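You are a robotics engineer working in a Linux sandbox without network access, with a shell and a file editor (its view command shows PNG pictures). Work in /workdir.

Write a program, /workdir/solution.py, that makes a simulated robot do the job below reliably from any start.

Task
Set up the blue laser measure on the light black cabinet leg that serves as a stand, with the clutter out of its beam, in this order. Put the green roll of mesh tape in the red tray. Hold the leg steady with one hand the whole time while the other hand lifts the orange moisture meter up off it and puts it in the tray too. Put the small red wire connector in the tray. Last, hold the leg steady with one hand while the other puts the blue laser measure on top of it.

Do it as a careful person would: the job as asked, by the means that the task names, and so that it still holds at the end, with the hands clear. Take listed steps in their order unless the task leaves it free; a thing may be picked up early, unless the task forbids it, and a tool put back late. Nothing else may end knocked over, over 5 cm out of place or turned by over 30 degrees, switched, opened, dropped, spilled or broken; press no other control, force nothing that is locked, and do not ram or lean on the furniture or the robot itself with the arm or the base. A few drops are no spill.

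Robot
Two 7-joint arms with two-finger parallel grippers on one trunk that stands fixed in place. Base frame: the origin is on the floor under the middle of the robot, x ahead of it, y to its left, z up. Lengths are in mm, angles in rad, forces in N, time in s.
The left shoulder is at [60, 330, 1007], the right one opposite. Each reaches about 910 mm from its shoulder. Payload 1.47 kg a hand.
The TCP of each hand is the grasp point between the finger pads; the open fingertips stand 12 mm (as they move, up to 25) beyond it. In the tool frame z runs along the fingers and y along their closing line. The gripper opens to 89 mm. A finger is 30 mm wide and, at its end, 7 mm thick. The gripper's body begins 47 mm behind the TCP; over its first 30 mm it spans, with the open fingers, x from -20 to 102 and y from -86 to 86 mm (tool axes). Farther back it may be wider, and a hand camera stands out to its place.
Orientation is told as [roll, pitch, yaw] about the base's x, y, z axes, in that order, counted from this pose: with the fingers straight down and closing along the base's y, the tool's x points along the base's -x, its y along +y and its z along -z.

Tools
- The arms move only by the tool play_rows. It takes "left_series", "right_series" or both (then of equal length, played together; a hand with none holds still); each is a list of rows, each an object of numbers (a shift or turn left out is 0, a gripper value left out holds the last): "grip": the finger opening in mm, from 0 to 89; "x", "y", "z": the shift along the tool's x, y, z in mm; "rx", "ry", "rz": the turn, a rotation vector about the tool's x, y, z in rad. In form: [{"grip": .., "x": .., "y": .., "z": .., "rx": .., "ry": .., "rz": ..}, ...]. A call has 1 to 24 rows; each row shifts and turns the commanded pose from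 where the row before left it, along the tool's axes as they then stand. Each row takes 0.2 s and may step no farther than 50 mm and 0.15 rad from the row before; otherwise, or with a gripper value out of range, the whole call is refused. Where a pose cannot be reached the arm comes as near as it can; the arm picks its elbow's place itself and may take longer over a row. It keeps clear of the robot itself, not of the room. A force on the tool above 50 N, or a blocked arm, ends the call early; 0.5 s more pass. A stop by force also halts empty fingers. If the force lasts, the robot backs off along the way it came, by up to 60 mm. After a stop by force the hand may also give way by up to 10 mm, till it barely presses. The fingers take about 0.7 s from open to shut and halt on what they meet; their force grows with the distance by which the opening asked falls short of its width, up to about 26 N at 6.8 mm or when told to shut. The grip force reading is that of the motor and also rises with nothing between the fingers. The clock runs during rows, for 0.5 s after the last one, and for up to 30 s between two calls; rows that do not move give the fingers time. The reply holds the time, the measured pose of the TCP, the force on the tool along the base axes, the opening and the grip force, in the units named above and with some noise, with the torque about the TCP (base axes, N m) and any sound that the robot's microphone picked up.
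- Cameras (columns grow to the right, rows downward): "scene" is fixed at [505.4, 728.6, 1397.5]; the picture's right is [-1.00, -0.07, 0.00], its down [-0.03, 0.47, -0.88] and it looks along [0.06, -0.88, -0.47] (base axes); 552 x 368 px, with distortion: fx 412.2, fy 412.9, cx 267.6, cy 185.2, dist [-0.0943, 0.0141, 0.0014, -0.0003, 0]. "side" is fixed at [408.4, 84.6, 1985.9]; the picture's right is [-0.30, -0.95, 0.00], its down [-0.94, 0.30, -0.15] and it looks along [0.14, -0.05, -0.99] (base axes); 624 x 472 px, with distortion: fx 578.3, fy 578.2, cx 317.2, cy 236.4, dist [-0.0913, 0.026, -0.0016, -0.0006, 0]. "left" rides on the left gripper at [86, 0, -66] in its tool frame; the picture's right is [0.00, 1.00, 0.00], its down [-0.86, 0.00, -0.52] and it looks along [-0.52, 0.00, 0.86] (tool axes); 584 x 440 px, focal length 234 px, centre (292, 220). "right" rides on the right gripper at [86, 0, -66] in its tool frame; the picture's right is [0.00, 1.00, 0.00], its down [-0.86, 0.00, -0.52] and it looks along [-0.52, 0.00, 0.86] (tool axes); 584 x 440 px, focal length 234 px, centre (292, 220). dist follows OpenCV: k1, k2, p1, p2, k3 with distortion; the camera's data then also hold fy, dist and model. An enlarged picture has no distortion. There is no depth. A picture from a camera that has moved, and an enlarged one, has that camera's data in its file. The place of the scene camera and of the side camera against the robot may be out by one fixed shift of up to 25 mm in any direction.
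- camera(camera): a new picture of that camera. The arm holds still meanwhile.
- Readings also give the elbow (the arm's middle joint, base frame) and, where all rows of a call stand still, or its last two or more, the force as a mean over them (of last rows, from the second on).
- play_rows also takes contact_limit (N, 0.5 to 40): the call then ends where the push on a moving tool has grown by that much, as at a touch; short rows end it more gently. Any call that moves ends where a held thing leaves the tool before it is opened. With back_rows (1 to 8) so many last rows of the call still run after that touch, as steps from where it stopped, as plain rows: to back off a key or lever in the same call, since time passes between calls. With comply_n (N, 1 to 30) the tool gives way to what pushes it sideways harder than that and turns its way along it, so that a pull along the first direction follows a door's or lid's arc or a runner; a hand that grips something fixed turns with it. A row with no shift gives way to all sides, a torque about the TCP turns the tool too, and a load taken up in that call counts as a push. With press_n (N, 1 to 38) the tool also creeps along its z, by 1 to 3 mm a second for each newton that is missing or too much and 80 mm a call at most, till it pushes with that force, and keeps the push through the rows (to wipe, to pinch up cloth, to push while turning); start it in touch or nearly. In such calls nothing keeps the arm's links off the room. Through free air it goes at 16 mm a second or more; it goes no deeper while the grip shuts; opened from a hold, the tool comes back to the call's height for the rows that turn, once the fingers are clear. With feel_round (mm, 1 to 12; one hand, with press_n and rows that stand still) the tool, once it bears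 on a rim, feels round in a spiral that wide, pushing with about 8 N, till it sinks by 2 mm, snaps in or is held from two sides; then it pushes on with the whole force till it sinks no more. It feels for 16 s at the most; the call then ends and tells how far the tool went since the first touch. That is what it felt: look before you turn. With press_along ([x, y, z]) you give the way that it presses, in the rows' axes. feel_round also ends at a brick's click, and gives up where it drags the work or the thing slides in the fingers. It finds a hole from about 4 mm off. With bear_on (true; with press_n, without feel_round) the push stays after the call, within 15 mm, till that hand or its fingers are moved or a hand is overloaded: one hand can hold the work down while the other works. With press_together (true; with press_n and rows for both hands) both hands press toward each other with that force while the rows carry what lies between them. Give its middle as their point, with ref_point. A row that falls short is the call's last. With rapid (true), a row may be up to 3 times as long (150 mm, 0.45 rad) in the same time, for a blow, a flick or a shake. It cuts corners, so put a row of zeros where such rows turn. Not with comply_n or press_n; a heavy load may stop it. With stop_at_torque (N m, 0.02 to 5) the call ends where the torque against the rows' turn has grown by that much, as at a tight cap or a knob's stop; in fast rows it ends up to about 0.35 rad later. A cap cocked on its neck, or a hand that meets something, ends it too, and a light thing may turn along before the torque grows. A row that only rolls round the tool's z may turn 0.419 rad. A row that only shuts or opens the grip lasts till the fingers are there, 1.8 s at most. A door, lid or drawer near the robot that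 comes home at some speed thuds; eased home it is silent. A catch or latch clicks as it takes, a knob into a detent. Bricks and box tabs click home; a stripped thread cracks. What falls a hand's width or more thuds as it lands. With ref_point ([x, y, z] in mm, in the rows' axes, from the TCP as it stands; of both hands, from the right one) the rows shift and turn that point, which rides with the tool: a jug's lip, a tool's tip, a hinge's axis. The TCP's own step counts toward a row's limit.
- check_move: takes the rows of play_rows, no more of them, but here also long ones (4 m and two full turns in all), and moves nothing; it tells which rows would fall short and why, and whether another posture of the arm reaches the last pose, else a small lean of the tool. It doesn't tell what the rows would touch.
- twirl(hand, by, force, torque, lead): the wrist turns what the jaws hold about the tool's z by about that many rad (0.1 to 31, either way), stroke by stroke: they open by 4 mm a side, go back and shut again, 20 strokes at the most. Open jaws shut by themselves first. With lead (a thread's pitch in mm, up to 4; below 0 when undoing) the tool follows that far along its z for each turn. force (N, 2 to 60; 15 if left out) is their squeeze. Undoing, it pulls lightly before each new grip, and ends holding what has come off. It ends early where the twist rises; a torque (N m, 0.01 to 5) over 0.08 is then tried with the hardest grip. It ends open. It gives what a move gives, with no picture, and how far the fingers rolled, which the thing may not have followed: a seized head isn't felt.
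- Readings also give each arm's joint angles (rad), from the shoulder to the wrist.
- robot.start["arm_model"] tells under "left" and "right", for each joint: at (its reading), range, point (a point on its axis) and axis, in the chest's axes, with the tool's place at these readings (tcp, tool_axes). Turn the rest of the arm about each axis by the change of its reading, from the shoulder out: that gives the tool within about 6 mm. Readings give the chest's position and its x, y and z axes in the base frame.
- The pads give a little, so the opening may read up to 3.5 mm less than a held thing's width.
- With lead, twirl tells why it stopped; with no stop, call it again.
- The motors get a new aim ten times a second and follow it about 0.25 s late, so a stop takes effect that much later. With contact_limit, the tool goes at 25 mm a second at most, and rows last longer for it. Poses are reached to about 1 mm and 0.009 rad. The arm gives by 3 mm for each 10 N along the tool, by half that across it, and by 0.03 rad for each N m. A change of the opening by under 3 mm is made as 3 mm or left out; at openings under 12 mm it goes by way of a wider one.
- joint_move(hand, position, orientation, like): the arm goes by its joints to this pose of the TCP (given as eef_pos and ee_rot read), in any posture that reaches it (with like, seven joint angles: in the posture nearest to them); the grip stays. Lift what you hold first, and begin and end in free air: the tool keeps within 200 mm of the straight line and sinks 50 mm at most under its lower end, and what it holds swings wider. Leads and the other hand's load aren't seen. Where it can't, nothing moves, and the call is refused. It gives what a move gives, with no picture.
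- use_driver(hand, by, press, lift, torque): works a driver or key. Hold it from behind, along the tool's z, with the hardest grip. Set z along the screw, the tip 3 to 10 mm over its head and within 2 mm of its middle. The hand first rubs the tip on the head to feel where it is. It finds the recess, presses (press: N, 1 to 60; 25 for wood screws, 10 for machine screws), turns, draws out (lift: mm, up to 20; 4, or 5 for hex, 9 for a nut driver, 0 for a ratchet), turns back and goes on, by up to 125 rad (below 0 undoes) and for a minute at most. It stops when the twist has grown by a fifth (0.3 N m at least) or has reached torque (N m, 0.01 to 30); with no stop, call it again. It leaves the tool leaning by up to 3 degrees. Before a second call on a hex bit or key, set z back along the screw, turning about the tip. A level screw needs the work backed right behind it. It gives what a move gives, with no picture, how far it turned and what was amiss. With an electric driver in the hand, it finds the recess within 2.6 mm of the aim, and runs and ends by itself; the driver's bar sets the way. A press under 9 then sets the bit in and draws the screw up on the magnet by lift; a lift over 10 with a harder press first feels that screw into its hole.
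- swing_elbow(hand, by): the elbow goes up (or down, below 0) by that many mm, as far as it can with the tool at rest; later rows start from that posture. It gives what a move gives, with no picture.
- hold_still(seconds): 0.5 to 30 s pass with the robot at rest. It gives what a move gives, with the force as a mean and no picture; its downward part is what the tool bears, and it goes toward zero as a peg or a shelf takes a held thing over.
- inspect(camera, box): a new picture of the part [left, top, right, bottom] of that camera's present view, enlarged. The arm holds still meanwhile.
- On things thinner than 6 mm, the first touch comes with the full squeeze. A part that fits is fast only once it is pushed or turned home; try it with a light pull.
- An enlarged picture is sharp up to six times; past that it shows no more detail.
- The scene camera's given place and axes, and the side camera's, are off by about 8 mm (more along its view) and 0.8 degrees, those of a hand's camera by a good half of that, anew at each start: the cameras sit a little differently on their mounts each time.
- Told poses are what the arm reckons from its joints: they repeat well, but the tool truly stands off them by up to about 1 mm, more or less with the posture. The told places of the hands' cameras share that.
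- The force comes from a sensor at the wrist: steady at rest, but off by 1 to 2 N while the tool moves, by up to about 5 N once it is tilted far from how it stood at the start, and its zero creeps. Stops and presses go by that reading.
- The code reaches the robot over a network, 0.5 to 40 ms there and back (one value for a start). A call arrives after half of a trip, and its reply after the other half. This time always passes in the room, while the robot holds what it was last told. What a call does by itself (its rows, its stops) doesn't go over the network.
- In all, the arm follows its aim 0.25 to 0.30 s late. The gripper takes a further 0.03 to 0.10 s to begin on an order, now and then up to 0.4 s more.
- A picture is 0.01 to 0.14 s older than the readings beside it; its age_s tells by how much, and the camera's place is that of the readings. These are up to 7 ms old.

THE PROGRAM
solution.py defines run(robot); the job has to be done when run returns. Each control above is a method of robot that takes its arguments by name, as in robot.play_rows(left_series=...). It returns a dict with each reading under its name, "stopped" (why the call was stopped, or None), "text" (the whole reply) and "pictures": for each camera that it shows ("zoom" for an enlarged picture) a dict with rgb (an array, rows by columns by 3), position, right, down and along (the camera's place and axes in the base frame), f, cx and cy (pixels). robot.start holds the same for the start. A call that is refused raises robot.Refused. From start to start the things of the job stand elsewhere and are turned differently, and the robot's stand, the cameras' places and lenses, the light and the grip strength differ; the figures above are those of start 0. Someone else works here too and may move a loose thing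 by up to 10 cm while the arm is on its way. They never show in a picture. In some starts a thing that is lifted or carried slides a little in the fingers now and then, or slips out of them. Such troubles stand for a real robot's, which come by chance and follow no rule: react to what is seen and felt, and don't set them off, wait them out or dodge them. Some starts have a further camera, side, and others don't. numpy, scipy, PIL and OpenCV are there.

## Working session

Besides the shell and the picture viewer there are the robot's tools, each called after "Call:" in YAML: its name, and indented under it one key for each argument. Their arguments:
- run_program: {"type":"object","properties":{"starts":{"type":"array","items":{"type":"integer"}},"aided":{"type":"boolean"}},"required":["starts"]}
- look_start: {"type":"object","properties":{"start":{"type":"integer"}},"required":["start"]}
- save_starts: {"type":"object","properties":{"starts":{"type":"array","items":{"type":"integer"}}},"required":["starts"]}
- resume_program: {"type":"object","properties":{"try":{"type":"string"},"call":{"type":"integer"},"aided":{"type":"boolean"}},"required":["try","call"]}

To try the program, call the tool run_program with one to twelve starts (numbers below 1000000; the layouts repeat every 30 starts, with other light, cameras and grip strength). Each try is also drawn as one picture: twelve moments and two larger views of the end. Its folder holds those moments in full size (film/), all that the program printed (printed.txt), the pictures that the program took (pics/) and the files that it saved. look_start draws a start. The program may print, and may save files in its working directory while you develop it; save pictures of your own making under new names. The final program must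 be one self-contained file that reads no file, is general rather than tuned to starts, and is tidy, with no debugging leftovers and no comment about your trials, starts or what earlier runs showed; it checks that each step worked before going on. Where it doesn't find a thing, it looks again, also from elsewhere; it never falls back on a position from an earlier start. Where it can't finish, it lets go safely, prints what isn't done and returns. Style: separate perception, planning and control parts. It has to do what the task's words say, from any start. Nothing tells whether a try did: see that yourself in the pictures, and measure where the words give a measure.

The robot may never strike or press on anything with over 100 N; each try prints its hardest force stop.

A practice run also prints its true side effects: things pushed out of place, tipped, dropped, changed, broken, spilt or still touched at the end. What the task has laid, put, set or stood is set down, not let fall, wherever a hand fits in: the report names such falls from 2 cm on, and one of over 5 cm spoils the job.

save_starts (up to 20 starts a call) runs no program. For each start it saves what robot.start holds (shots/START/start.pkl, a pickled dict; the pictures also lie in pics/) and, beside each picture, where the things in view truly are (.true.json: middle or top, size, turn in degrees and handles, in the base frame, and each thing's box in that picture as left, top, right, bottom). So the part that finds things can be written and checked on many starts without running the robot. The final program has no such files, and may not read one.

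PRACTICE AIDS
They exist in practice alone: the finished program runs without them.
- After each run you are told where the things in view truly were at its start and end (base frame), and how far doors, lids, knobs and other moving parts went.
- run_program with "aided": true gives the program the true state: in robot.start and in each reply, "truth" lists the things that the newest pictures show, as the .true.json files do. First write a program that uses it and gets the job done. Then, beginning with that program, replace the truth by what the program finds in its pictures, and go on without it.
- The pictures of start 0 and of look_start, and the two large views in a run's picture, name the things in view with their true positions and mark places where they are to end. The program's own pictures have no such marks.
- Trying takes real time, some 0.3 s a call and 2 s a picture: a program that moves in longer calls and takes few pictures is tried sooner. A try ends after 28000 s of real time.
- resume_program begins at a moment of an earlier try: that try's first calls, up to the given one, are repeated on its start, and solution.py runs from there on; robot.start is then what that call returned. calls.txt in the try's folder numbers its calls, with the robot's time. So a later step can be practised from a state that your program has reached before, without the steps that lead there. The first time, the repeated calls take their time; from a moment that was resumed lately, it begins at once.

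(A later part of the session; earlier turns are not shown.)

```bash
cd /workdir && cat src/f_task.py
```

```text
# ======================================================================================
# The task
# ======================================================================================

class Setback(Exception):
    """Something went wrong; the step starts again from a fresh look."""


class Moved(Setback):
    """A thing is not where the plan has it."""


class Unfinished(Exception):
    """A step can't be done."""


def displacement(thing, before, after):
    """How far the parts of a thing have moved, leaving out the turn of a round one."""
    distance, angle = apart(before, after)
    if thing.round:
        angle = length(after[:3, 2] - before[:3, 2])
    return distance + angle * thing.radius


class Lookout:
    """Keeps the model of the room in step with what the cameras show.

    doubts tells how far each thing's place may be off, lost holds the things that are not
    where the model has them, fallen those that have slipped, and load is the thing in a hand.
    """

    def __init__(self, driver):
        start = driver.readings
        chest = pose_of(start["chest position"], np.array(start["chest axes"]).T)
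        self.driver = driver
        self.room = Room({hand: Arm(start["arm_model"][hand], chest) for hand in HANDS})
        self.mounts = {camera: np.zeros(6) for camera in start["pictures"]}
        self.fixed_cameras = [camera for camera in start["pictures"] if camera not in HANDS]
        self.doubts = {}
        self.lost = set()
        self.fallen = set()
        self.load = None

    def now(self):
        """The room with the arms where they stand."""
        driver = self.driver
        for hand, arm in self.room.arms.items():
            joints, _ = arm.solve(driver.tool(hand)[None], driver.joints(hand)[None], rounds=3)
            self.room.stances[hand] = joints[0], driver.gap(hand)
        return self.room

    def shoot(self, camera, picture=None):
        room, load = self.now(), self.load
        things = dict(room.poses)
        if load:
            things[load.thing] = self.driver.tool(load.hand) @ load.held
        bodies = np.vstack([room.body(hand) for hand in HANDS if hand != camera])
        gap = self.driver.gap(camera) if camera in HANDS else None
        picture = picture or self.driver.picture(camera)
        shot = Shot(camera, picture, self.mounts, gap, bodies, things, room.bench)
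        keep_shot(self, shot, picture)  #DEV
        return shot

    def shoot_fixed(self):
        return [self.shoot(camera) for camera in self.fixed_cameras]

    def take_stock(self, shots):
        """Find the large things and the bench, and correct the cameras' mounts on them."""
        room = self.room
        for thing in (TRAY, METER, TAPE, LASER):
            if thing not in room.poses:
                rests = [(LEG_TOP if thing is METER else BENCH_TOP, UPRIGHT)]
                found = filter(None, (find(thing, [shot], rests) for shot in shots))
                best = max(found, default=None,
                           key=lambda one: merit(one) + 0.3 * (one.shots[0].camera != "scene"))
                room.poses.update({thing: best.pose} if best else {})
        if METER in room.poses and LEG not in room.poses:
            room.poses[LEG] = LEG.standing(*room.poses[METER][:2, 3], BENCH_TOP)
        for sighting in align_cameras(shots, room.poses.items()):
            room.poses[sighting.shape] = sighting.pose
        bench = find_bench(shots, room.poses.items())
        room.bench = room.bench if bench is None else bench
        note('bench', room.bench[:2, 3], np.degrees(heading(room.bench[:, 0])), {c: m * [1, 1, 1, 57.3, 57.3, 57.3] for c, m in self.mounts.items()})  #DEV

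    def over_tray(self, pose, margin=0.0):
        tray = self.room.poses.get(TRAY)
        return tray is not None and from_box((invert(tray) @ pose)[:3, 3], *TRAY_INSIDE) < margin

    def is_on_leg(self, thing):
        poses = self.room.poses
        return (LEG in poses and length((poses[thing] - poses[LEG])[:2, 3]) < 14
                and poses[thing][2, 2] > 0.99 and abs(thing.foot(poses[thing]) - LEG_TOP) < 5)

    def seek(self, thing, shots):
        """The best sighting of a thing anywhere in these pictures, or None."""
        poses = self.room.poses
        bearers = {BENCH_TOP: None}
        if TRAY in poses and thing in (TAPE, METER, LASER):
            bearers[TRAY_FLOOR] = TRAY
        if LEG in poses and thing in (METER, LASER):
            bearers[LEG_TOP] = LEG
        if TAPE in poses and thing in self.fallen - {TAPE}:
            bearers[poses[TAPE][2, 3] + TAPE.size[2] / 2] = TAPE

        def allowed(pose):
            bearer = bearers[min(bearers, key=lambda level: abs(level - thing.foot(pose)))]
            if bearer in (LEG, TAPE):
                return length((pose - poses[bearer])[:2, 3]) < (130 if bearer is LEG else 80)
            return (self.room.over_bench(pose[None, :3, 3], 5 if thing is CONNECTOR else -15)[0]
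                    and (TRAY_FLOOR not in bearers or self.over_tray(pose) == (bearer is TRAY)))

        attitudes = ATTITUDES[thing] if thing in self.fallen else [UPRIGHT]
        known = {one: pose for one, pose in poses.items()
                 if thing is CONNECTOR and one in (TRAY, LASER, METER, TAPE)}
        close = all(shot.camera in HANDS for shot in shots)
        found = find(thing, shots, list(itertools.product(bearers, attitudes)), known, allowed,
                     may_lean=close and thing in self.fallen - {CONNECTOR})
        note_sight(self, 'spot', thing, shots, found)  #DEV
        return found

    def spot(self, thing, shots):
        """Look for a thing all over these pictures; tells whether it was found."""
        found = self.seek(thing, shots)
        if found is not None:
            self.record(found)
        return found is not None

    def shows(self, thing, shot):
        """Look for a thing where it should be, and else all over a picture."""
        if thing in self.room.poses and thing not in self.lost:
            self.doubts[thing] = np.inf
            self.observe([shot])
            if np.isfinite(self.doubts[thing]):
                return True
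        found = self.spot(thing, [shot])
        if found:
            self.observe([shot])
        return found

    def record(self, sighting):
        """Note where a thing is seen; what lies in the tray goes with it."""
        poses, thing, pose = self.room.poses, sighting.shape, sighting.pose
        if thing is TRAY and TRAY in poses:
            pose = pose @ turn(z=np.pi * (pose[:3, 0] @ poses[TRAY][:3, 0] < 0))
            if displacement(TRAY, poses[TRAY], pose) > 15:
                for one in [one for one in poses if one is not TRAY and self.over_tray(poses[one])]:
                    self.expect(one, pose @ invert(poses[TRAY]) @ poses[one])
        poses[thing], self.doubts[thing] = pose, doubt(sighting)
        self.lost.discard(thing)

    def expect(self, thing, pose):
        """Note where a thing should be after it was handled."""
        self.room.poses[thing], self.doubts[thing] = pose, np.inf
        self.lost.discard(thing)

    def observe(self, shots):
        """Check the things against these pictures; gives those that are seen."""
        poses, seen = self.room.poses, set()
        for thing in list(poses):
            if thing is CONNECTOR and self.over_tray(poses[thing]):
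                continue
            sighting = refit(thing, poses[thing], shots)
            if sighting.in_view < 0.15:
                continue
            note_sight(self, 'fit', thing, shots, sighting)  #DEV
            close = shots[0].camera in HANDS
            clear_view = sighting.in_view > 0.45 and doubt(sighting) < (4 if close else 10)
            rival = clear_view and sighting.support < (0.72 if close else 0.5) and self.seek(
                thing, shots)
            if rival and (sighting.support < 0.38 or merit(rival) > sighting.support + 0.15
                          and not may_be_mixed_up(sighting, rival)):
                seen.add(thing)
                self.record(rival)
            elif sighting.support > 0.38:
                seen.add(thing)
                moved = displacement(thing, poses[thing], sighting.pose)
                if sighting.in_view > 0.3 and sighting.support > 0.45 and doubt(sighting) < max(
                        1.3 * self.doubts.get(thing, 2.5), moved / (2.5 if close else 6)):
                    self.record(sighting)
            elif clear_view and sighting.support < 0.22:
                self.lost.add(thing)
        self.lost -= seen | {LEG for thing in seen if self.is_on_leg(thing)}
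        return seen

    def confirms(self, thing, shot):
        """Whether a picture bears out that a thing lies where it was set down."""
        seen, pose = self.observe([shot]), self.room.poses[thing]
        if thing is not CONNECTOR or not self.over_tray(pose):
            return thing in seen
        if refit(thing, pose, [shot]).support > 0.42:
            return True
        # Red on red may not show; then it is enough that it doesn't lie beside the tray.
        stray = self.seek(thing, [shot])
        return stray is None or not self.over_tray(stray.pose, margin=40)

    def weigh_up_load(self, shot):
        """Measure how the held thing lies in the hand."""
        load = self.load
        held = None if load.thing in (CONNECTOR, LEG) else find_in_hand(load.thing, shot, load.held)
        if held is not None:
            load.held = held
            shot.things[load.thing] = shot.tool @ held

    def lose_load(self):
        """Note that the held thing has fallen, somewhere under the hand."""
        load, self.load = self.load, None
        thing, pose = load.thing, self.driver.tool(load.hand) @ load.held
        self.expect(thing, thing.standing(*pose[:2, 3], BENCH_TOP, heading(pose[:, 0])))
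        self.fallen.add(thing)
        self.spot(thing, [self.shoot(load.hand)])
        self.lost.add(thing)


class Hands:
    """The moves of the hands, each checked as it goes.

    hold is the grasp of the hand that steadies the leg; trails are the ways the hands came in.
    """

    def __init__(self, driver, lookout):
        self.driver, self.lookout, self.room = driver, lookout, lookout.room
        self.hold = None
        self.trails = {hand: [] for hand in HANDS}

    def space(self, hand):
        return Workspace(self.lookout.now(), hand)

    def free(self):
        return [hand for hand in HANDS if not (self.hold and self.hold.hand == hand)]

    def travel(self, hand, joints):
        """Move an empty hand through free air; tells whether there was a way."""
        space = self.space(hand)
        if apart(self.driver.tool(hand), space.arm.tool(joints))[0] < 5 and np.allclose(
                space.joints, joints, atol=0.15):
            return True
        stops = plan_travel(space, space.joints, joints, space.gap)
        note('no way') if stops is None else None  #DEV
        for stop in stops or ():
            self.trails[hand] = []
            stopped = self.driver.swing(hand, space.arm, stop)
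            if stopped:
                raise Setback(f"the {hand} arm was stopped: {stopped}")
        return stops is not None

    def park(self, *hands):
        for hand in hands:
            home = home_joints(self.room.arms[hand], hand)
            if not self.travel(hand, home):
                self.back_out(hand)
            if self.travel(hand, home):
                self.driver.set_gap(hand, OPEN)

    def view(self, hand, point, unlike=(), slant=0.0):
        """Bring a hand's camera to a view of a point; gives its azimuth, or None."""
        views = [view for view in plan_views(self.space(hand), point, slant)
                 if all(abs(wrap(view.azimuth - azimuth)) > 0.9 for azimuth in unlike)]
        for view in views[:4]:
            if self.travel(hand, view.joints):
                self.driver.set_gap(hand, OPEN)
                return view.azimuth
        return None

    def follow(self, hand, waypoints, **options):
        for waypoint in waypoints:
            stopped = self.driver.glide(hand, waypoint, **options)
            stopped = stopped or self.driver.is_leaning(hand) and "its arm touched something"
            distance, angle = apart(self.driver.tool(hand), waypoint)
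            if stopped or distance > 6 or angle > 0.06:
                raise Setback(f"the {hand} hand was stopped: {stopped or 'it fell short'}")

    def back_out(self, hand):
        """Take an empty hand out from among the things."""
        space = self.space(hand)
        way = plan_way_out(space, space.joints, space.gap, 80)
        trail, self.trails[hand] = self.trails[hand], []
        if way is None:
            note('escape')  #DEV
            for waypoint in plan_escape(space, trail[::-1]):
                self.driver.glide(hand, waypoint, step=5, contact_limit=8)
        else:
            for waypoint in way.waypoints:
                self.driver.glide(hand, waypoint, step=12)

    def watch(self, hand, thing, planned):
        """Check by the hand's camera that all stands as planned; gives the thing's small shift."""
        lookout, poses = self.lookout, self.room.poses
        for _ in range(2):
            lookout.observe([lookout.shoot(hand)])
            moved = [one for one, pose in planned.items()
                     if displacement(one, pose, poses[one]) > (8 if one is thing else 14)]
            moved += [thing] * (thing in lookout.lost)
            if not moved:
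                if thing.round:
                    return shift(*(poses[thing] - planned[thing])[:3, 3])
                return poses[thing] @ invert(planned[thing])
            self.driver.pause(0.6)
        raise Moved(f"the {moved[0].name} is not where it was")

    def approach(self, grasp, way_in, thing, planned):
        """Bring the fingers to a thing, following it with the camera on the way."""
        hand, driver = grasp.hand, self.driver
        driver.set_gap(hand, grasp.opening)
        if not self.travel(hand, way_in.path[-1]):
            raise Setback(f"there is no way to the {thing.name}")
        way = way_in.waypoints[::-1] + [grasp.tool]
        if apart(*way[-2:])[0] > 50:
            way.insert(-1, blend(*way[-2:], 0.5))
        for waypoint in way[1:]:
            moved = self.watch(hand, thing, planned)
            self.trails[hand].append(driver.tool(hand))
            self.follow(hand, [moved @ waypoint], step=8, contact_limit=5)
        moved = self.watch(hand, thing, planned)
        if apart(moved @ grasp.tool, driver.tool(hand))[0] > 2:
            self.follow(hand, [moved @ grasp.tool], step=3, contact_limit=5)
        return moved

    def take_hold(self, hold, planned):
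        moved = self.approach(hold, hold.way_in, LEG, planned)
        hold.way_out.tools = moved @ hold.way_out.tools
        gap = self.driver.squeeze(hold.hand, hold.width)
        if abs(gap - hold.width) > 9:
            self.driver.let_go(hold.hand, hold.opening)
< truncated lines 326-488 >
...(plan.touch, plan.way_in, thing, planned) @ plan.touch.tool
        if not driver.glide(hand, shift(z=-14) @ above, step=1.5, contact_limit=3):
            raise Setback(f"the fingertips missed the {thing.name}")
        start = driver.tool(hand)
        driver.press_through(hand, subdivided([start, plan.slide @ start], 7, 1)[1:], -UP, 4)
        self.trails[hand] = []
        slide = shift(*(driver.tool(hand) - start)[:2, 3])
        self.lookout.expect(thing, slide @ self.room.poses[thing])
        driver.glide(hand, shift(z=9) @ driver.tool(hand), step=4)
        self.back_out(hand)


# A plan that costs more than fair is worth bringing the thing nearer first.
STEPS = (SimpleNamespace(thing=TAPE, goal=TRAY, steadied=False, fair=5.0),
         SimpleNamespace(thing=METER, goal=TRAY, steadied=True, fair=6.5),
         SimpleNamespace(thing=CONNECTOR, goal=TRAY, steadied=False, fair=5.5),
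         SimpleNamespace(thing=LASER, goal=LEG, steadied=True, fair=4.5))


def described(step):
    return f"put the {step.thing.name} {'in' if step.goal is TRAY else 'on'} the {step.goal.name}"


class Job:
    """The steps of the job, and what is done when one goes wrong."""

    ATTEMPTS = 15

    def __init__(self, robot):
        self.driver = Driver(robot)
        self.lookout = Lookout(self.driver)
        self.hands = Hands(self.driver, self.lookout)
        self.room = self.lookout.room
        self.tape_ends = (-1, 1)
        self.leg_place = None

    def find_bearings(self):
        """Find the bench from where the hands start, turning their cameras about if need be."""
        driver, lookout = self.driver, self.lookout
        shots = [lookout.shoot(*pair) for pair in driver.readings["pictures"].items()]
        lookout.take_stock(shots)
        for spin in (turn(y=0.4), turn(z=0.7), turn(z=-1.4)):
            if self.room.bench is not None:
                break
            for hand in HANDS:
                driver.glide(hand, driver.tool(hand) @ spin)
                shots.append(lookout.shoot(hand))
            lookout.take_stock(shots)
        if self.room.bench is None:
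            raise Unfinished("the bench can't be found")

    def survey(self):
        """Look over the bench with each hand's camera from two sides."""
        room, lookout, hands = self.room, self.lookout, self.hands
        middle = carry(room.bench, np.array([[-270.0, 190, 30]]))[0]
        hands.park(*HANDS)
        shots = lookout.shoot_fixed()
        for hand in HANDS:
            azimuths = []
            for _ in range(2):
                azimuth = hands.view(hand, middle, azimuths)
                if azimuth is not None:
                    azimuths.append(azimuth)
                    shots.append(lookout.shoot(hand))
            hands.park(hand)
        lookout.take_stock(shots)
        close = [shot for shot in shots if shot.camera in HANDS] or shots
        lookout.observe(close)
        if not lookout.spot(CONNECTOR, close):
            lookout.spot(CONNECTOR, shots)
        room.clutter = find_clutter(shots, room.poses.items(), room.bench)
        note_clutter(room)  #DEV

    def look_for(self, thing, spots):
        """View these places one after another till a thing is found; tells whether it is."""
        room, lookout, hands = self.room, self.lookout, self.hands
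        tall = thing is LEG or thing is LASER and abs(room.poses.get(thing, UPRIGHT)[2, 0]) > 0.7
        azimuths = []
        for spot in spots:
            for hand in sorted(hands.free(), key=lambda h: length(spot - room.arms[h].shoulder)):
                hands.park(*set(hands.free()) - {hand})
                azimuth = hands.view(hand, spot, azimuths[-1:], slant=1.0 * tall)
                if azimuth is not None:
                    azimuths.append(azimuth)
                    if lookout.shows(thing, lookout.shoot(hand)):
                        return True
                    break
        return False

    def search(self, thing):
        """Find a thing with a hand's camera: where it should be, and then all over the bench."""
        room, lookout = self.room, self.lookout
        last = room.poses.get(thing)
        for views in (1, 3):
            if last is not None and self.look_for(thing, [last[:3, 3]] * views):
                return
            lookout.fallen.update({thing} - {TRAY, LEG})
        if lookout.spot(thing, lookout.shoot_fixed()):
            if self.look_for(thing, [room.poses[thing][:3, 3]] * 2):
                return
        if self.look_for(thing, carry(room.bench, corners((-380, -620, -150), (170, 400), (0,)))):
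            return
        if thing is CONNECTOR and last is not None and lookout.over_tray(last, margin=40):
            # It fell at the tray and is nowhere outside it; red on red doesn't show.
            lookout.expect(thing, thing.standing(*room.poses[TRAY][:2, 3], TRAY_FLOOR))
        elif self.hands.hold:
            self.hands.release_hold()
            self.search(thing)
        elif not lookout.spot(thing, lookout.shoot_fixed()):
            room.poses.pop(thing, None)
            raise Unfinished(f"the {thing.name} can't be found")

    def locate(self, *things):
        for thing in things:
            if thing in self.lookout.lost or thing not in self.room.poses:
                self.search(thing)

    def check_from_afar(self):
        """Take a close look at whatever the fixed cameras show in a new place."""
        poses, before = self.room.poses, dict(self.room.poses)
        self.lookout.observe(self.lookout.shoot_fixed())
        for thing, pose in before.items():
            if displacement(thing, pose, poses[thing]) > 10:
                self.look_for(thing, [poses[thing][:3, 3], pose[:3, 3]])

    def is_done(self, step):
        poses, thing = self.room.poses, step.thing
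        if thing not in poses or step.goal not in poses or thing in self.lookout.lost:
            return False
        if step.goal is LEG:
            return self.lookout.is_on_leg(thing)
        pose = invert(poses[TRAY]) @ poses[thing]
        leaves_room = thing is not TAPE or abs(pose[0, 3]) > 34 or self.is_done(STEPS[1])
        return (from_box(carry(pose, thing.skin), *TRAY_INSIDE).max() < 8
                and thing.foot(poses[thing]) < TRAY_FLOOR + 8 and leaves_room)

    def targets(self, step):
        """The function that gives the places for the step's thing."""
        hold = self.hands.hold
        if step.goal is TRAY:
            return functools.partial(tray_targets, ends=self.tape_ends)
        if hold is None:
            return leg_targets
        return lambda room, thing, lie: sparing(hold, thing, leg_targets(room, thing, lie))

    def plan_step(self, step, room):
        """The best plan for a step; for a device that can't go on the leg as it lies, a turn."""
        thing, hands = step.thing, self.hands
        attitude = resting_attitude(thing, room.poses[thing])
        if step.goal is LEG and attitude is not UPRIGHT:
            return plan_righting(room, thing, hands.free())
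        room = room.steadied() if step.steadied else room
        targets = self.targets(step)(room, thing, attitude)
        planner = plan_steadied if step.steadied and not hands.hold else plan_alone
        middle = (room.poses[thing] + room.poses[step.goal])[:3, 3] / 2
        best = None
        for hand in sorted(hands.free(), key=lambda h: length(middle - room.arms[h].shoulder)):
            best = cheapest([best, planner(Workspace(room, hand), thing, targets)])
            if best and best.cost < (4.2 if best.hold else 2.5):
                break
        return best

    def choose_tape_end(self):
        """Give the tape the end of the tray that suits it and the meter best."""
        room, costs = self.lookout.now().wary(), {}
        for end in (-1, 1):
            self.tape_ends = (end,)
            after = room.imagined({TAPE: room.poses[TRAY] @ shift(45 * end, 0, -1)})
            tape, meter = self.plan_step(STEPS[0], room), self.plan_step(STEPS[1], after)
            costs[end] = (min(tape.cost, 7) if tape else 8) + (meter.cost if meter else 20)
        self.tape_ends = (min(costs, key=costs.get),)
        note('tape end', costs)  #DEV

    @contextlib.contextmanager
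    def trying(self, grasp):
        """Make a grasp less attractive if it goes wrong."""
        try:
            yield
        except Setback as setback:
            self.room.mishaps[grasp.hand, grasp.kind] += 0.3 if isinstance(setback, Moved) else 1
            raise

    def plan_detour(self, step, room):
        """The best way to bring the step's thing to a handier place first."""
        hands, thing = self.hands, step.thing
        later = room.steadied() if step.steadied else room
        goals = self.targets(step)(later, thing, resting_attitude(thing, room.poses[thing]))
        stagings = [staging_targets(Workspace(later, hand), thing, goals) for hand in hands.free()
                    if hands.hold or not step.steadied or plan_holds(Workspace(later, other(hand)))]
        return plan_relocation(room, thing, hands.free(), stagings,
                               functools.partial(self.plan_step, step), step.fair)

    def plan_clearings(self, step, room):
        """Things that keep the hands from a step, each with a move out of its way or None."""
        hands, plan_step = self.hands.free(), functools.partial(self.plan_step, step)
        if step.goal is LEG or self.is_done(STEPS[1]) and plan_step(room.imagined({LEG: None})):
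            yield LEG, plan_return(room, LEG, self.leg_place, hands)
        if step.thing is not LASER and plan_step(room.imagined({LASER: None})):
            places = [bench_targets(Workspace(room, hand), LASER) for hand in hands]
            plan = plan_relocation(room, LASER, hands, places, plan_step, step.fair)
            yield LASER, plan if plan and plan.then else None

    def is_worth_it(self, detour, plan):
        if plan is None:
            return detour.then is not None or not self.hands.hold
        return detour.cost < plan.cost + 2 and detour.then.cost < plan.cost - 0.8

    def relocate(self, detour, thing, planned):
        if hasattr(detour, "touch"):
            self.hands.drag(detour, thing, planned)
        else:
            with self.trying(detour.grasp):
                self.hands.pick(detour, thing, planned)
                self.hands.deliver(lambda *_: detour.targets)
        self.search(thing)

    def carry_out(self, plan, step, planned):
        lookout, hands, thing, hand = self.lookout, self.hands, step.thing, plan.grasp.hand
        if plan.hold:
            with self.trying(plan.hold):
                hands.take_hold(plan.hold, planned)
        with self.trying(plan.grasp):
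            hands.pick(plan, thing, planned)
            hands.deliver(self.targets(step))
        if not lookout.confirms(thing, lookout.shoot(hand)):
            lookout.lost.add(thing)
            lookout.fallen.add(thing)

    def attempt(self, step):
        """Do a step, or bring its thing to a better place for it."""
        hands, thing = self.hands, step.thing
        room, planned = self.lookout.now(), dict(self.room.poses)
        wary = room.wary()
        plan = self.plan_step(step, wary) or self.plan_step(step, room)
        note_plan(plan)  #DEV
        if hasattr(plan, "targets"):
            return self.relocate(plan, thing, planned)
        if (plan is None or plan.cost > step.fair) and planned[thing][2, 3] < LEG_TOP:
            detour = self.plan_detour(step, wary)
            if plan is None and not (detour and detour.then):
                closer = self.plan_detour(step, room)
                detour = closer if closer and (closer.then or not detour) else detour
            note_plan(detour)  #DEV
            if plan is None and not (detour and detour.then or hands.hold):
                for obstacle, clearing in self.plan_clearings(step, wary):
                    note_plan(clearing)  #DEV
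                    if clearing:
                        return self.relocate(clearing, obstacle, planned)
            if detour and self.is_worth_it(detour, plan):
                return self.relocate(detour, thing, planned)
        if plan is not None:
            return self.carry_out(plan, step, planned)
        if hands.hold:
            return hands.release_hold()
        raise Unfinished(f"the hands can't get at the {thing.name}")

    def recover(self):
        """Set down what a hand holds, and take the working hands out from among the things."""
        hands = self.hands
        if self.lookout.load:
            thing = self.lookout.load.thing
            hands.put_aside()
            self.lookout.lost.add(thing)
        for hand in hands.free():
            space = hands.space(hand)
            if hands.trails[hand] or space.clearance(space.joints[None], space.gap) < 12:
                hands.back_out(hand)

    def accomplish(self, step):
        """Work at a step till it is seen to be done and the leg is let go again."""
        hands = self.hands
        needed = [step.goal, step.thing] + [LEG] * (step.thing is not TAPE)
        for _ in range(self.ATTEMPTS + 1):
            try:
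                self.recover()
                self.locate(*needed)
                hands.park(*hands.free())
                if self.is_done(step):
                    hands.release_hold()
                    self.locate(step.thing)
                if self.is_done(step):
                    return
                self.check_from_afar()
                self.locate(*needed)
                hands.park(*hands.free())
                self.attempt(step)
            except Setback as setback:
                print(f"Trying again to {described(step)}: {setback}")
                note('SETBACK', setback)  #DEV
        raise Unfinished("it went wrong too often")

    def do(self):
        self.find_bearings()
        self.survey()
        self.locate(TRAY, TAPE, METER, LEG)
        self.leg_place = self.room.poses[LEG]
        self.hands.park(*HANDS)
        self.choose_tape_end()
        for step in STEPS:
            note('=====', step.thing.name)  #DEV
            self.accomplish(step)

    def give_up(self):
        """Set down what is held, let go of the leg and draw the arms in."""
        hands = self.hands
        if self.room.bench is None:
            return
        for action in (self.recover, hands.release_hold, lambda: hands.park(*HANDS)):
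            with contextlib.suppress(Setback, self.driver.robot.Refused):
                action()


def run(robot):
    start_trace(robot)  #DEV
    job = Job(robot)
    try:
        job.do()
    except Exception as reason:  # Whatever the reason, the hands have to let go safely.
        print("Stopping:", reason)
        note('STOP', reason)  #DEV
        job.give_up()
    undone = [step for step in STEPS if not job.is_done(step)]
    for step in undone:
        print("Not done:", described(step))
    if not undone:
        print("All four steps are done.")
```

```bash
cd /workdir && sed -n 322,492p src/f_task.py
```

```text
        hold.way_out.tools = moved @ hold.way_out.tools
        gap = self.driver.squeeze(hold.hand, hold.width)
        if abs(gap - hold.width) > 9:
            self.driver.let_go(hold.hand, hold.opening)
            raise Setback("the fingers missed the leg")
        self.hold = hold

    def release_hold(self):
        hold, self.hold = self.hold, None
        if hold:
            self.driver.let_go(hold.hand, hold.opening)
            self.back_out(hold.hand)
            self.lookout.observe([self.lookout.shoot(hold.hand)])
            self.park(hold.hand)

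    def pick(self, plan, thing, planned):
        grasp, hand = plan.grasp, plan.grasp.hand
        self.approach(grasp, plan.way_in, thing, planned)
        # On a device this is the full force, yet the fingers can't shut on its keys if it slips.
        aim = 0 if thing.round else grasp.width - 14
        gap = self.driver.squeeze(hand, grasp.width, aim)
        note('gripped', thing.name, gap, grasp.width)  #DEV
        if not -8 < gap - grasp.width < (8 if thing.round else 3):
            self.driver.let_go(hand, grasp.opening)
            self.lookout.lost.add(thing)
            self.lookout.fallen.update({thing} & {CONNECTOR})
            raise Setback(f"the fingers missed the {thing.name}")
        self.lookout.load = SimpleNamespace(hand=hand, thing=thing, held=grasp.held, width=gap,
                                            aim=aim, origin=self.room.poses.pop(thing))
        self.trails[hand] = []
        off = self.driver.tool(hand) @ invert(grasp.tool)
        try:
            self.convey([off @ pose for pose in plan.lift.waypoints], step=5, contact_limit=15)
        except Setback:
            if not (plan.lift.roofed and self.lookout.load):
                raise
            self.work_loose()

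    def work_loose(self):
        """Draw a load that is wedged by the wall toward the bench's front, rocking it."""
        load, driver, front = self.lookout.load, self.driver, -self.room.bench[:3, 1]
        start = driver.tool(load.hand)
        for stroke in range(30):
            tool = driver.tool(load.hand)
            if (tool - start)[:3, 3] @ front > 20:
                return
            pivot = shift(*((tool @ load.held)[:3, 3] - 0.9 * load.thing.radius * front))
            angles = 0.12 * (-1) ** stroke * np.sin(np.arange(1, 7) * np.pi / 6)
            driver.press_through(load.hand, [pivot @ turn(z=angle) @ invert(pivot) @ tool
                                             for angle in angles], front, min(35, 26 + 2 * stroke))
            self.check_grip()
        self.put_down_here()
        raise Setback(f"the {load.thing.name} is stuck")

    def convey(self, waypoints, **options):
        """Move the loaded hand, and check that the load is still in it."""
        try:
            self.follow(self.lookout.load.hand, waypoints, **options)
        finally:
            self.check_grip()

    def check_grip(self):
        load = self.lookout.load
        if self.driver.gap(load.hand) < (load.width + load.aim) / 2:
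            self.lookout.lose_load()
            raise Setback(f"the {load.thing.name} slipped out of the fingers")

    def look_past_load(self):
        shot = self.lookout.shoot(self.lookout.load.hand)
        self.lookout.weigh_up_load(shot)
        self.lookout.observe([shot])

    def choose_delivery(self, places):
        """A way for the load to one of these places, with as much room as can be had."""
        load, room = self.lookout.load, self.lookout.now()
        wary = room.wary().steadied() if self.hold else room.wary()
        for model, tries, thorough in ((wary, 4, False), (room, 6, False), (room, 12, True)):
            space = Workspace(model, load.hand)
            delivery = plan_delivery(space, space.joints, load.thing, load.held, space.gap, places,
                                     tries, thorough)
            if delivery:
                break
        return delivery

    def carry_along(self, waypoints):
        """Carry the load through waypoints while it stays as it is held; tells whether it does."""
        load = self.lookout.load
        held = load.held
        for waypoint in waypoints:
            start = self.driver.tool(load.hand)
            try:
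                self.convey([waypoint])
            except Setback:
                if self.lookout.load:
                    self.convey([start], step=12)
                raise
            self.look_past_load()
            if displacement(load.thing, held, load.held) > 7:
                return False
        return True

    def bring_over(self, targets):
        """Carry the load to just over a target, as often as it takes; gives the delivery."""
        load, driver, poses = self.lookout.load, self.driver, self.room.poses
        hand, thing = load.hand, load.thing
        self.look_past_load()
        for _ in range(6):
            held, planned = load.held, dict(poses)
            delivery = self.choose_delivery(
                targets(self.room, thing, resting_attitude(thing, driver.tool(hand) @ held)))
            if delivery is None:
                break
            note('delivery', delivery.cost, 'short', delivery.short, 'cl', delivery.carry.clearance, delivery.target[:3, 3])  #DEV
            if self.carry_along(delivery.carry.waypoints[:-1]) and all(
                    displacement(one, pose, poses[one]) < 4 for one, pose in planned.items()
                    if length((pose - delivery.target)[:2, 3]) < one.radius + 150):
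                delivery.tool = delivery.tool @ held @ invert(load.held)
                return delivery
        raise Setback(f"there is no way to set the {thing.name} down")

    def deliver(self, targets):
        """Set the load down on a target by touch, let go and back out."""
        load, driver = self.lookout.load, self.driver
        hand, thing = load.hand, load.thing
        delivery = self.bring_over(targets)
        down = delivery.tool
        over = shift(z=driver.tool(hand)[2, 3] - down[2, 3]) @ down
        self.convey([over], step=8)
        touched = (driver.glide(hand, shift(z=6) @ down, step=5, contact_limit=3.5)
                   or driver.glide(hand, shift(z=0 if delivery.short else -5) @ down, step=1.5,
                                   contact_limit=2.5))
        self.check_grip()
        note('set down', bool(touched), (driver.tool(hand) - down)[:3, 3])  #DEV
        if touched and driver.tool(hand)[2, 3] - down[2, 3] > 12:
            self.convey([over], step=8)
            raise Setback(f"the {thing.name} met something on the way down")
        driver.let_go(hand, delivery.opening)
        self.lookout.load = None
        self.lookout.expect(thing, delivery.target)
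        off = shift(*(driver.tool(hand) - delivery.way_out.tools[0])[:3, 3])
        self.follow(hand, [off @ waypoint for waypoint in delivery.way_out.waypoints], step=12)

    def put_aside(self):
        """Set the load down on the free bench, or failing that, where it is."""
        load = self.lookout.load
        try:
            self.deliver(lambda room, thing, attitude: bench_targets(
                Workspace(room.imagined({thing: load.origin}), load.hand), thing, attitude))
        except Setback:
            if self.lookout.load:
                self.put_down_here()
            raise

    def put_down_here(self):
        """Lower the load till something bears it, and let go."""
        load, driver = self.lookout.load, self.driver
        tool = driver.tool(load.hand)
        drop = load.thing.foot(tool @ load.held) - BENCH_TOP + 3
        driver.glide(load.hand, shift(z=-drop) @ tool, step=4, contact_limit=3)
        driver.let_go(load.hand, load.width + 14)
        self.lookout.lose_load()
        self.back_out(load.hand)

    def drag(self, plan, thing, planned):
        """Slide a thing over the bench with the fingertips on its top."""
        hand, driver = plan.touch.hand, self.driver
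        above = self.approach(plan.touch, plan.way_in, thing, planned) @ plan.touch.tool
        if not driver.glide(hand, shift(z=-14) @ above, step=1.5, contact_limit=3):
            raise Setback(f"the fingertips missed the {thing.name}")
        start = driver.tool(hand)
        driver.press_through(hand, subdivided([start, plan.slide @ start], 7, 1)[1:], -UP, 4)
```

```bash
cd /workdir && ls runs/048_start218 runs/048_start218/pics runs/048_start218/film; cat runs/048_start218/printed.txt; head -c 6000 runs/048_start218/trace.txt; echo; head -80 runs/048_start218/calls.txt
```

```text
runs/048_start218:
calls.txt
film
film.png
p01.pkl
p02.pkl
p03.pkl
p04.pkl
p05.pkl
p06.pkl
p07.pkl
pics
printed.txt
robot.pkl
s001.pkl
s002.pkl
s003.pkl
s004.pkl
s005.pkl
s006.pkl
s007.pkl
s008.pkl
s009.pkl
s010.pkl
s011.pkl
s012.pkl
s013.pkl
s014.pkl
s015.pkl
s016.pkl
s017.pkl
s018.pkl
s019.pkl
s020.pkl
s021.pkl
s022.pkl
s023.pkl
s024.pkl
s025.pkl
s026.pkl
s027.pkl
s028.pkl
s029.pkl
s030.pkl
s031.pkl
s032.pkl
s033.pkl
s034.pkl
s035.pkl
s036.pkl
s037.pkl
s038.pkl
s039.pkl
s040.pkl
s041.pkl
s042.pkl
s043.pkl
s044.pkl
s045.pkl
s046.pkl
s047.pkl
s048.pkl
s049.pkl
s050.pkl
s051.pkl
s052.pkl
s053.pkl
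s054.pkl
s055.pkl
s056.pkl
solution.py
trace.txt

runs/048_start218/film:
00_0s.png
01_26s.png
02_74s.png
03_101s.png
04_128s.png
05_166s.png
06_196s.png
07_240s.png
08_296s.png
09_333s.png
10_400s.png
11_480s.png

runs/048_start218/pics:
155_side.json
155_side.png
157_scene.json
157_scene.png
158_side.json
158_side.png
161_left.json
161_left.png
163_left.json
163_left.png
168_right.json
168_right.png
171_right.json
171_right.png
175_scene.json
175_scene.png
176_side.json
176_side.png
179_left.json
179_left.png
181_left.json
181_left.png
184_left.json
184_left.png
187_left.json
187_left.png
189_left.json
189_left.png
191_left.json
191_left.png
193_left.json
193_left.png
196_left.json
196_left.png
198_left.json
198_left.png
200_left.json
200_left.png
203_left.json
203_left.png
209_left.json
209_left.png
213_left.json
213_left.png
216_scene.json
216_scene.png
217_side.json
217_side.png
221_left.json
221_left.png
223_left.json
223_left.png
225_left.json
225_left.png
229_left.json
229_left.png
231_left.json
231_left.png
233_left.json
233_left.png
235_left.json
235_left.png
241_left.json
241_left.png
246_scene.json
246_scene.png
247_side.json
247_side.png
252_left.json
252_left.png
254_left.json
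254_left.png
256_left.json
256_left.png
259_left.json
259_left.png
261_left.json
261_left.png
263_left.json
263_left.png
266_left.json
266_left.png
276_left.json
276_left.png
278_scene.json
278_scene.png
279_side.json
279_side.png
283_left.json
283_left.png
285_left.json
285_left.png
287_left.json
287_left.png
289_left.json
289_left.png
294_right.json
294_right.png
297_right.json
297_right.png
299_right.json
299_right.png
302_right.json
302_right.png
304_right.json
304_right.png
306_right.json
306_right.png
308_right.json
308_right.png
314_right.json
314_right.png
321_left.json
321_left.png
Trying again to put the wire connector in the red tray: the cabinet leg met something on the way down
Trying again to put the wire connector in the red tray: the cabinet leg met something on the way down
[np.True_, True, True, np.True_]
227.3|   1   > r hold_ 0 [ 222.4 -533.9 1056.7] F [-0.3 -0.4  0.4] g 88.80   
227.3|   1 REFUSED it found no way there; nothing moved
232.7|   1   > l play_ 24 [ 550.4   56.3 1046.6] F [-0.1  0.  -0.3] g 88.80   
234.7|   1   > l joint 0 [ 616.3   60.8 1060. ] F [ 0.  -0.2 -0.4] g 88.80  dq 0.02  
236.9|   1   > l joint 0 [ 220.7  533.5 1057. ] F [-0.3 -0.1  0.1] g 88.80  dq 0.03  
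239.6|   1   > r joint 0 [ 470.3 -149.3 1047.2] F [-1.4 -0.4  1.3] g 88.80  dq 0.01  
240.8|   1   > r joint 0 [ 552.6  -20.9 1044.3] F [-2.  -0.2  0.5] g 88.80  dq 0.02  
242.9|   1   > r joint 0 [ 524.1  -10.4 1055.9] F [-1.  -0.4  0.8] g 88.80  dq 0.21  
244.3|   1   > r joint 0 [ 580.3   38.7 1059.9] F [-0.8 -0.4  0.9] g 88.80  dq 0.01  
247.2|   2   > r joint 0 [ 434.3  -64.8 1029.5] F [-0.4 -0.4  0.9] g 88.80  dq 0.03  
248.6|   2   > r joint 0 [ 342.2 -261.3 1119. ] F [-0.7 -0.9  0.6] g 88.80  dq 0.01  
250.4|   2   > r joint 0 [ 221.3 -533.7 1056.7] F [-0.5 -0.6  0.4] g 88.80  dq 0.03  
250.4|   3 bench [292.1 -35.8] -135.00 {'scene': array([ -3.5,   5.3, -20.2,  -0.2,  -0.2,   0.1]), 'side': array([ 3.1,  0.1, 26.1, -0.5,  0.1,  0.1]), 'left': array([ 2.7,  3.3, -3.9,  0. , -0.2,  0.5]), 'right': array([ 2.6,  1.3, -1.1,  0.4, -0. ,  0.4])}
250.4|   3       fit tray l3,l4,r5,r6 [498.5 -38.2 920. ] -141 up 1 sup 0.98 view 0.82 moved 0.01 err [-0.5 -0.2 -0. ]
250.4|   3       fit tape l3,l4,r5,r6 [467.7 -71.6 919. ] -0 up 1 sup 0.66 view 0.84 moved 0.02 err [-0.3  0.4  0. ]
250.4|   3       spot tape l3,l4,r5,r6 [467.7 -71.5 919. ] -0 up 1 sup 0.66 view 0.84 moved 0.03 err [-0.3  0.5  0. ]
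250.4|   3       fit meter l3,l4,r5,r6 [561.7   6.5 908. ] 137 up 1 sup 0.96 view 1.00 moved 0.02 err [ 0.2 -0.4 -0. ]
250.4|   3       fit measure l3,l4,r5,r6 [894.8 197.2 905. ] -155 up 1 sup 0.70 view 0.81 moved 0.07 err [ 0.8 -0.8 -0. ]
250.4|   3       spot measure l3,l4,r5,r6 [894.9 197.2 905. ] -155 up 1 sup 0.69 view 0.81 moved 0.06 err [ 0.9 -0.8 -0. ]
250.4|   4       fit leg l3,l4,r5,r6 [676.4  71.5 940. ] -0 up 1 sup 0.92 view 1.00 moved 0.03 err [ 0.4 -0.5  0. ]
250.4|   4       fit connector l3,l4,r5,r6 [731.9  52.3 903. ] -0 up 1 sup 0.84 view 1.00 moved 0.11 err [-0.1 -0.7 -0. ]
250.4|   4       spot connector l3,l4,r5,r6 [731.5  52.1 903. ] -0 up 1 sup 0.82 view 1.00 moved 0.43 err [-0.5 -0.9 -0. ]
250.4|   4 clutter 881 [-480.  292.] [-248.  544.]
250.4|   4       fit tray s7,s8 [498.6 -38.3 920. ] -141 up 1 sup 0.58 view 1.00 moved 0.09 
250.4|   4       fit tape s7,s8 [467.4 -71.5 919. ] -0 up 1 sup 0.84 view 1.00 moved 0.34 err [-0.6  0.5  0. ]
250.4|   4       fit meter s7,s8 [562.    6.4 908. ] 137 up 1 sup 0.83 view 1.00 moved 0.31 err [ 0.5 -0.5 -0. ]
250.4|   4       fit measure s7,s8 [894.9 197.3 905. ] -156 up 1 sup 0.81 view 1.00 moved 0.16 err [ 0.9 -0.7 -0. ]
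250.4|   4       fit leg s7,s8 [676.3  70.9 940. ] -0 up 1 sup 0.93 view 1.00 moved 0.68 err [ 0.3 -1.1  0. ]
250.4|   4       fit connector s7,s8 [732.1  52.2 903. ] -0 up 1 sup 0.83 view 1.00 moved 0.54 err [ 0.1 -0.8 -0. ]
250.4|   4 PLAN 1 none
250.4|   8 PLAN 2 none
250.4|   9 PLAN 3 l 0.4(g0.3 t20 x48 o28|d0.1 sh0 cl21) None
259.0|   9   > l play_ 1 [ 221.4  533.5 1056.9] F [-0.2 -0.1 -0.3] g 56.00   
261.2|   9   > l joint 0 [ 645.5   82.4 1072.4] F [ 0.4  0.1 -0.4] g 56.00  dq 0.02  
261.2|   9       fit tray l9 [497.7 -38.6 920. ] -141 up 1 sup 0.59 view 0.68 moved 0.86 err [-1.3 -0.6 -0. ]
261.2|   9       spot tray l9 [497.7 -38.6 920. ] 39 up 1 sup 0.57 view 0.68 moved 0.87 err [-1.3 -0.6 -0. ]
261.2|   9       fit tape l9 [466.9 -72.4 919. ] -0 up 1 sup 0.79 view 0.67 moved 1.21 err [-1.1 -0.4  0. ]
261.2|   9       fit meter l9 [560.8   6.1 908. ] 137 up 1 sup 0.65 view 0.20 moved 1.03 err [-0.7 -0.8 -0. ]
261.2|   9       fit measure l9 [894.5 196.8 905. ] -156 up 1 sup 0.79 view 0.79 moved 0.72 err [ 0.5 -1.2 -0. ]
261.2|   9       fit leg l9 [675.5  71.3 940. ] -0 up 1 sup 0.62 view 1.00 moved 0.93 err [-0.5 -0.7  0. ]
261.2|  10       spot leg l9 [675.5  71.3 940. ] -0 up 1 sup 0.61 view 1.00 moved 0.97 err [-0.5 -0.7  0. ]
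261.2|  10       fit connector l9 [731.6  52.3 903. ] -0 up 1 sup 0.37 view 1.00 moved 0.20 err [-0.4 -0.7 -0. ]
261.2|  10       spot connector l9 [731.6  52.2 903. ] 0 up 1 sup 0.48 view 1.00 moved 0.11 err [-0.4 -0.8  0. ]
263.7|  10   > l play_ 6 [ 657.9   77.4 1030.6] F [ 0.2  0.  -0.4] g 56.00   
263.7|  10       fit tray l10 [497.3 -38.9 920. ] -141 up 1 sup 0.33 view 0.42 moved 1.42 err [-1.7 -0.9 -0. ]
263.7|  10       fit tape l10 [467.1 -72.1 919. ] -0 up 1 sup 0.63 view 0.53 moved 0.88 err [-0.9 -0.1  0. ]
263.7|  10       spot tape l10 none
263.7|  10       fit meter l10 [561.7   6.7 908. ] 136 up 1 sup 0.75 view 0.21 moved 0.19 err [ 0.2 -0.2 -0. ]
263.7|  10       fit measure l10 [894.1 196.8 905. ] -156 up 1 sup 0.76 view 0.71 moved 0.41 err [ 0.1 -1.2 -0. ]
263.7|  10       fit leg l10 [675.2  71.3 940. ] -0 up 1 sup 0.66 view 1.00 moved 0.31 err [-0.8 -0.7  0. ]
263.7|  10       spot leg l10 [675.2  71.3 940. ] 0 up 1 sup 0.69 view 1.00 moved 0.32 err [-0.8 -0.7  0. ]
263.7|  10       fit connector l10 [731.3  52.4 903. ] 0 up 1 sup 0.58 view 1.00 moved 0.33 err [-0.7 -0.6 -0. ]
263.7|  10       spot connector l10 [731.3  52.4 903. ] 0 up 1 sup 0.58 view 1.00 moved 0.34 err [-0.7 -0.6 -0. ]
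266.3|  10   > l play_ 6 [672.5  72.4 988.5] F [ 0.   0.2 -0.5] g 56.00   
266.3|  10       fit tray l11 [496.8 -39.4 920. ] -141 up 1 sup 0.59 view 0.27 moved 2.08 err [-2.2 -1.4 -0. ]
266.3|  10       fit tape l11 [467.  -71.8 919. ] -0 up 1 sup 0.30 view 0.22 moved 0.78 err [-1.   0.2  0. ]
266.3|  10       fit meter l11 [561.3   6.9 908. ] 137 up 1 sup 0.40 view 0.15 moved 0.55 err [-0.2 -0.  -0. ]
266.3|  10       fit measure l11 [894.3 196.7 905. ] -156 up 1 sup 0.90 view 0.42 moved 0.26 err [ 0.3 -1.3 -0. ]
266.3|  10       fit leg l11 [675.   71.3 940. ] -0 up 1 sup 0.80 view 1.00 moved 0.20 err [-1.  -0.7  0. ]
266.3|  10       fit connector l11 [731.3  52.3 903. ] 0 up 1 sup 0.58 v
1 4.5 s joint_move
2 7.9 s joint_move
3 7.9 s camera
4 7.9 s camera
5 10.2 s joint_move
6 10.2 s camera
7 11.9 s joint_move
8 13.2 s joint_move
9 13.2 s camera
10 15.5 s joint_move
11 17.5 s joint_move
12 19.5 s joint_move
13 19.5 s camera
14 22.3 s joint_move
15 23.7 s joint_move
16 23.7 s camera
17 25.8 s joint_move
18 27.9 s joint_move
19 29.7 s joint_move
20 59.7 s camera
21 59.7 s camera
22 65.9 s play_rows
23 68.7 s joint_move
24 70.5 s joint_move
25 70.5 s camera
26 73.7 s play_rows
27 73.7 s camera
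28 76.2 s play_rows
29 76.2 s camera
30 78.8 s play_rows
31 79.9 s play_rows
32 79.9 s camera
33 82.0 s play_rows
34 82.0 s camera
35 83.9 s play_rows
36 83.9 s camera
37 85.4 s joint_move
38 87.2 s joint_move
39 88.5 s play_rows
40 91.2 s joint_move
41 91.2 s camera
42 94.0 s joint_move
43 94.0 s camera
44 94.0 s camera
45 100.5 s play_rows
46 102.7 s joint_move
47 104.7 s joint_move
48 106.8 s joint_move
49 106.8 s camera
50 109.3 s play_rows
51 109.3 s camera
52 112.4 s play_rows
53 112.4 s camera
54 114.0 s play_rows
55 116.5 s play_rows
56 117.6 s play_rows
57 117.6 s camera
58 119.7 s play_rows
59 119.7 s camera
60 121.7 s play_rows
61 121.8 s camera
62 123.9 s play_rows
63 123.9 s camera
64 124.7 s play_rows
65 128.2 s play_rows
66 130.0 s play_rows
67 132.3 s play_rows
68 134.6 s play_rows
69 134.6 s camera
70 136.7 s joint_move
71 138.1 s joint_move
72 139.0 s play_rows
73 139.0 s camera
74 139.0 s camera
75 149.0 s play_rows
76 151.8 s joint_move
77 151.8 s camera
78 155.4 s play_rows
79 155.4 s camera
80 158.0 s play_rows
```

```bash
cd /workdir && grep -n "def leg_grasps" -A40 src/d_plan.py; grep -n "def plan_return" -A25 src/d_plan.py; cat src/e_control.py
```

```text
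430:def leg_grasps(thing, pose):
431-    """Pinches of the thin upper part of the bare leg."""
432-    for tilt, azimuth in itertools.product(np.radians([0, 20, 40, 55]), np.arange(18) * np.pi / 9):
433-        tool = pose @ turn(z=azimuth) @ shift(z=thing.size[2] / 2) @ pinch(tilt, 28, 28)[0]
434-        yield grasp_of((tilt, azimuth), tool, invert(tool) @ pose, 28, tilt ** 2)
435-
436-
437-GRASPS = {TAPE: tape_grasps, METER: device_grasps, LASER: device_grasps,
438-          CONNECTOR: connector_grasps, LEG: leg_grasps}
439-
440-
441-def plan_grasps(space, thing):
442-    """Grasps of a thing where it lies that the hand can take, cheapest first."""
443-    grasps = list(GRASPS[thing](thing, space.room.poses[thing]))
444-    tools, widths = np.array([g.tool for g in grasps]), np.array([g.width for g in grasps])
445-    near = space.arm.in_range(tools)
446-    openings, fits = np.zeros(len(tools)), np.full(len(tools), np.inf)
447-    around = space.imagined({thing: None})
448-    for width in np.unique(widths[near]):
449-        index = np.flatnonzero(near & (widths == width))
450-        shut = around.hand_clearance(tools[index], width)
451-        for spare in (28, 20, 12):
452-            clearance = space.hand_clearance(tools[index], width + spare)
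453-            fit = np.where((clearance > 2) & (shut > 1.5), tight(clearance, 7) + 4 / spare, np.inf)
454-            better = fit < fits[index]
455-            openings[index[better]], fits[index[better]] = width + spare, fit[better]
456-    index = np.flatnonzero(np.isfinite(fits))
457-    joints, strain = space.postures(tools[index], OPEN, leans=(0.0, -0.7, 0.7))
458-    for n, k in enumerate(index):
459-        grasps[k].hand, grasps[k].joints, grasps[k].opening = space.hand, joints[n], openings[k]
460-        grasps[k].cost += fits[k] + strain[n] + space.room.mishaps[space.hand, grasps[k].kind]
461-    return by_cost(grasps[k] for k in index[np.isfinite(strain)])
462-
463-
464-LEG_WIDTH = 37.0
465-LEG_OPENING = 78.0
466-
467-
468-def plan_holds(space):
469-    """Grasps of the leg's column from the side, near the fingertips; a few for each azimuth."""
470-    x, y, _ = space.room.poses[LEG][:3, 3]
926:def plan_return(room, thing, place, hands):
927-    """A move of a thing, unturned and by less than 5 cm, back toward a place; or None."""
928-    pose = room.poses[thing]
929-    steps = np.vstack([ring(way, 0, 16) for way in (15, 30, 43)])
930-    poses = np.array([shift(*step) @ pose for step in steps])
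931-    gains = length((pose - place)[:2, 3]) - length((poses - place)[:, :2, 3])
932-    clearance = room.imagined({thing: None}).from_things(placed(poses, balls(thing.skin)))
933-    good = (gains > 12) & (clearance > 8)
934-    targets = poses[good], (43 - gains[good]) / 5
935-    plan = cheapest(plan_alone(Workspace(room, hand), thing, targets) for hand in hands)
936-    if plan:
937-        plan.targets = targets
938-    return plan
939-
940-
941-def plan_righting(room, thing, hands):
942-    """A move that stands a fallen device on an end, or lays it upright from there."""
943-    on_end = abs(room.poses[thing][2, 0]) > 0.7
944-    plans = []
945-    for hand, attitude in itertools.product(hands, [UPRIGHT] if on_end else ON_END):
946-        space = Workspace(room, hand)
947-        found = relocations(space, plan_alone, thing, bench_targets(space, thing, attitude), 4)
948-        plans.append(next((plan for plan in filter(None, found) if on_end or plan_righting(
949-            room.imagined({thing: plan.target}), thing, hands)), None))
950-    return cheapest(plans)


# ======================================================================================
# Control
# ======================================================================================

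FINGERS_DOWN = np.diag([-1.0, 1.0, -1.0])


class Driver:
    """The robot's controls in terms of poses, and its latest readings.

    Each move gives the reason why it stopped early, or None.
    """

    def __init__(self, robot):
        self.robot = robot
        self.readings = dict(robot.start)

    def tool(self, hand):
        spin = Rotation.from_euler("xyz", self.readings[hand + "_ee_rot"]).as_matrix()
        return pose_of(self.readings[hand + "_eef_pos"], spin @ FINGERS_DOWN)

    def joints(self, hand):
        return np.array(self.readings[hand + "_joint angles"], float)

    def gap(self, hand):
        return float(np.clip(self.readings[hand + "_finger_gap"], 0, OPEN))

    def is_leaning(self, hand):
        return re.search(f"the {hand} [a-z ]+ leant on", self.readings["text"]) is not None

    def picture(self, camera):
        return self.robot.camera(camera=camera)["pictures"][camera]

    def command(self, control, **arguments):
        reply = getattr(self.robot, control)(**arguments)
        self.readings.update(reply)
        trace_call(self, control, arguments, reply)  #DEV
        return reply["stopped"]

    def pause(self, seconds):
        self.command("hold_still", seconds=seconds)

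    def pass_through(self, hand, poses, **options):
        """Take the tool through these poses, one row each."""
        rows = []
        for start, end in zip([self.tool(hand)] + list(poses), poses):
            step = invert(start) @ end
            values = np.r_[step[:3, 3], Rotation.from_matrix(step[:3, :3]).as_rotvec()]
            rows.append(dict(zip(("x", "y", "z", "rx", "ry", "rz"), values.tolist())))
        for first in range(0, len(rows), 24):
            series = {hand + "_series": rows[first:first + 24]}
            stopped = self.command("play_rows", **series, **options)
            if stopped:
                return stopped
        return None

    def glide(self, hand, goal, step=30.0, **options):
        """Move the tool straight to a pose; long steps start and end gently."""
        start = self.tool(hand)
        distance, angle = apart(start, goal)
        if distance < 0.7 and angle < 0.006:
            return None
        count = int(np.ceil(max(distance / step, angle / min(0.13, step / 200))))
        shares = np.r_[0.3, 0.7, np.ones(count - 1), 0.7, 0.3] if step > 8 else np.ones(count)
        poses = blend(start, goal, np.cumsum(shares) / shares.sum())
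        return self.pass_through(hand, poses, **options)

    def swing(self, hand, arm, joints):
        """Move an arm by its joints, or along the same way by rows where that is refused."""
        tool = arm.tool(joints)
        angles = Rotation.from_matrix(tool[:3, :3] @ FINGERS_DOWN).as_euler("xyz")
        try:
            return self.command("joint_move", hand=hand, position=tool[:3, 3].tolist(),
                                orientation=angles.tolist(), like=joints.tolist())
        except self.robot.Refused as refusal:  #DEV
            note('REFUSED', refusal)  #DEV
            way = list(arm.tool(np.linspace(self.joints(hand), joints, 12)[1:]))  #DEV
            return self.pass_through(hand, subdivided([self.tool(hand)] + way, 35, 0.13)[1:])  #DEV
        except self.robot.Refused:
            way = list(arm.tool(np.linspace(self.joints(hand), joints, 12)[1:]))
            return self.pass_through(hand, subdivided([self.tool(hand)] + way, 35, 0.13)[1:])

    def grip(self, hand, *gaps):
        """Take the fingers through these openings."""
        rows = [{"grip": float(np.clip(gap, 0, OPEN))} for gap in gaps]
        return self.command("play_rows", **{hand + "_series": rows})

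    def set_gap(self, hand, gap):
        if abs(self.gap(hand) - gap) > 2.5:
            self.grip(hand, gap)

    def squeeze(self, hand, width, aim=0.0):
        """Close toward an opening on something of about this width, slowly where they meet."""
        for _ in range(3):
            gaps = np.arange(min(self.gap(hand) - 3, width + 15), width - 7, -3)
            # A thing that turns between the closing fingers ends the call as if it had left them.
            if "left the tool" not in (self.grip(hand, *gaps, aim) or ""):
                break
        return self.gap(hand)

    def let_go(self, hand, opening):
        """Open the fingers, slowly at first."""
        gap = self.gap(hand)
        self.grip(hand, *np.arange(gap + 1, min(opening - 3, gap + 14), 3), opening)

    def press_through(self, hand, poses, direction, force):
        """Take the tool through these poses while it presses in a direction."""
        return self.pass_through(hand, poses, press_n=force,
                                 press_along=(direction @ self.tool(hand)[:3, :3]).tolist())
```

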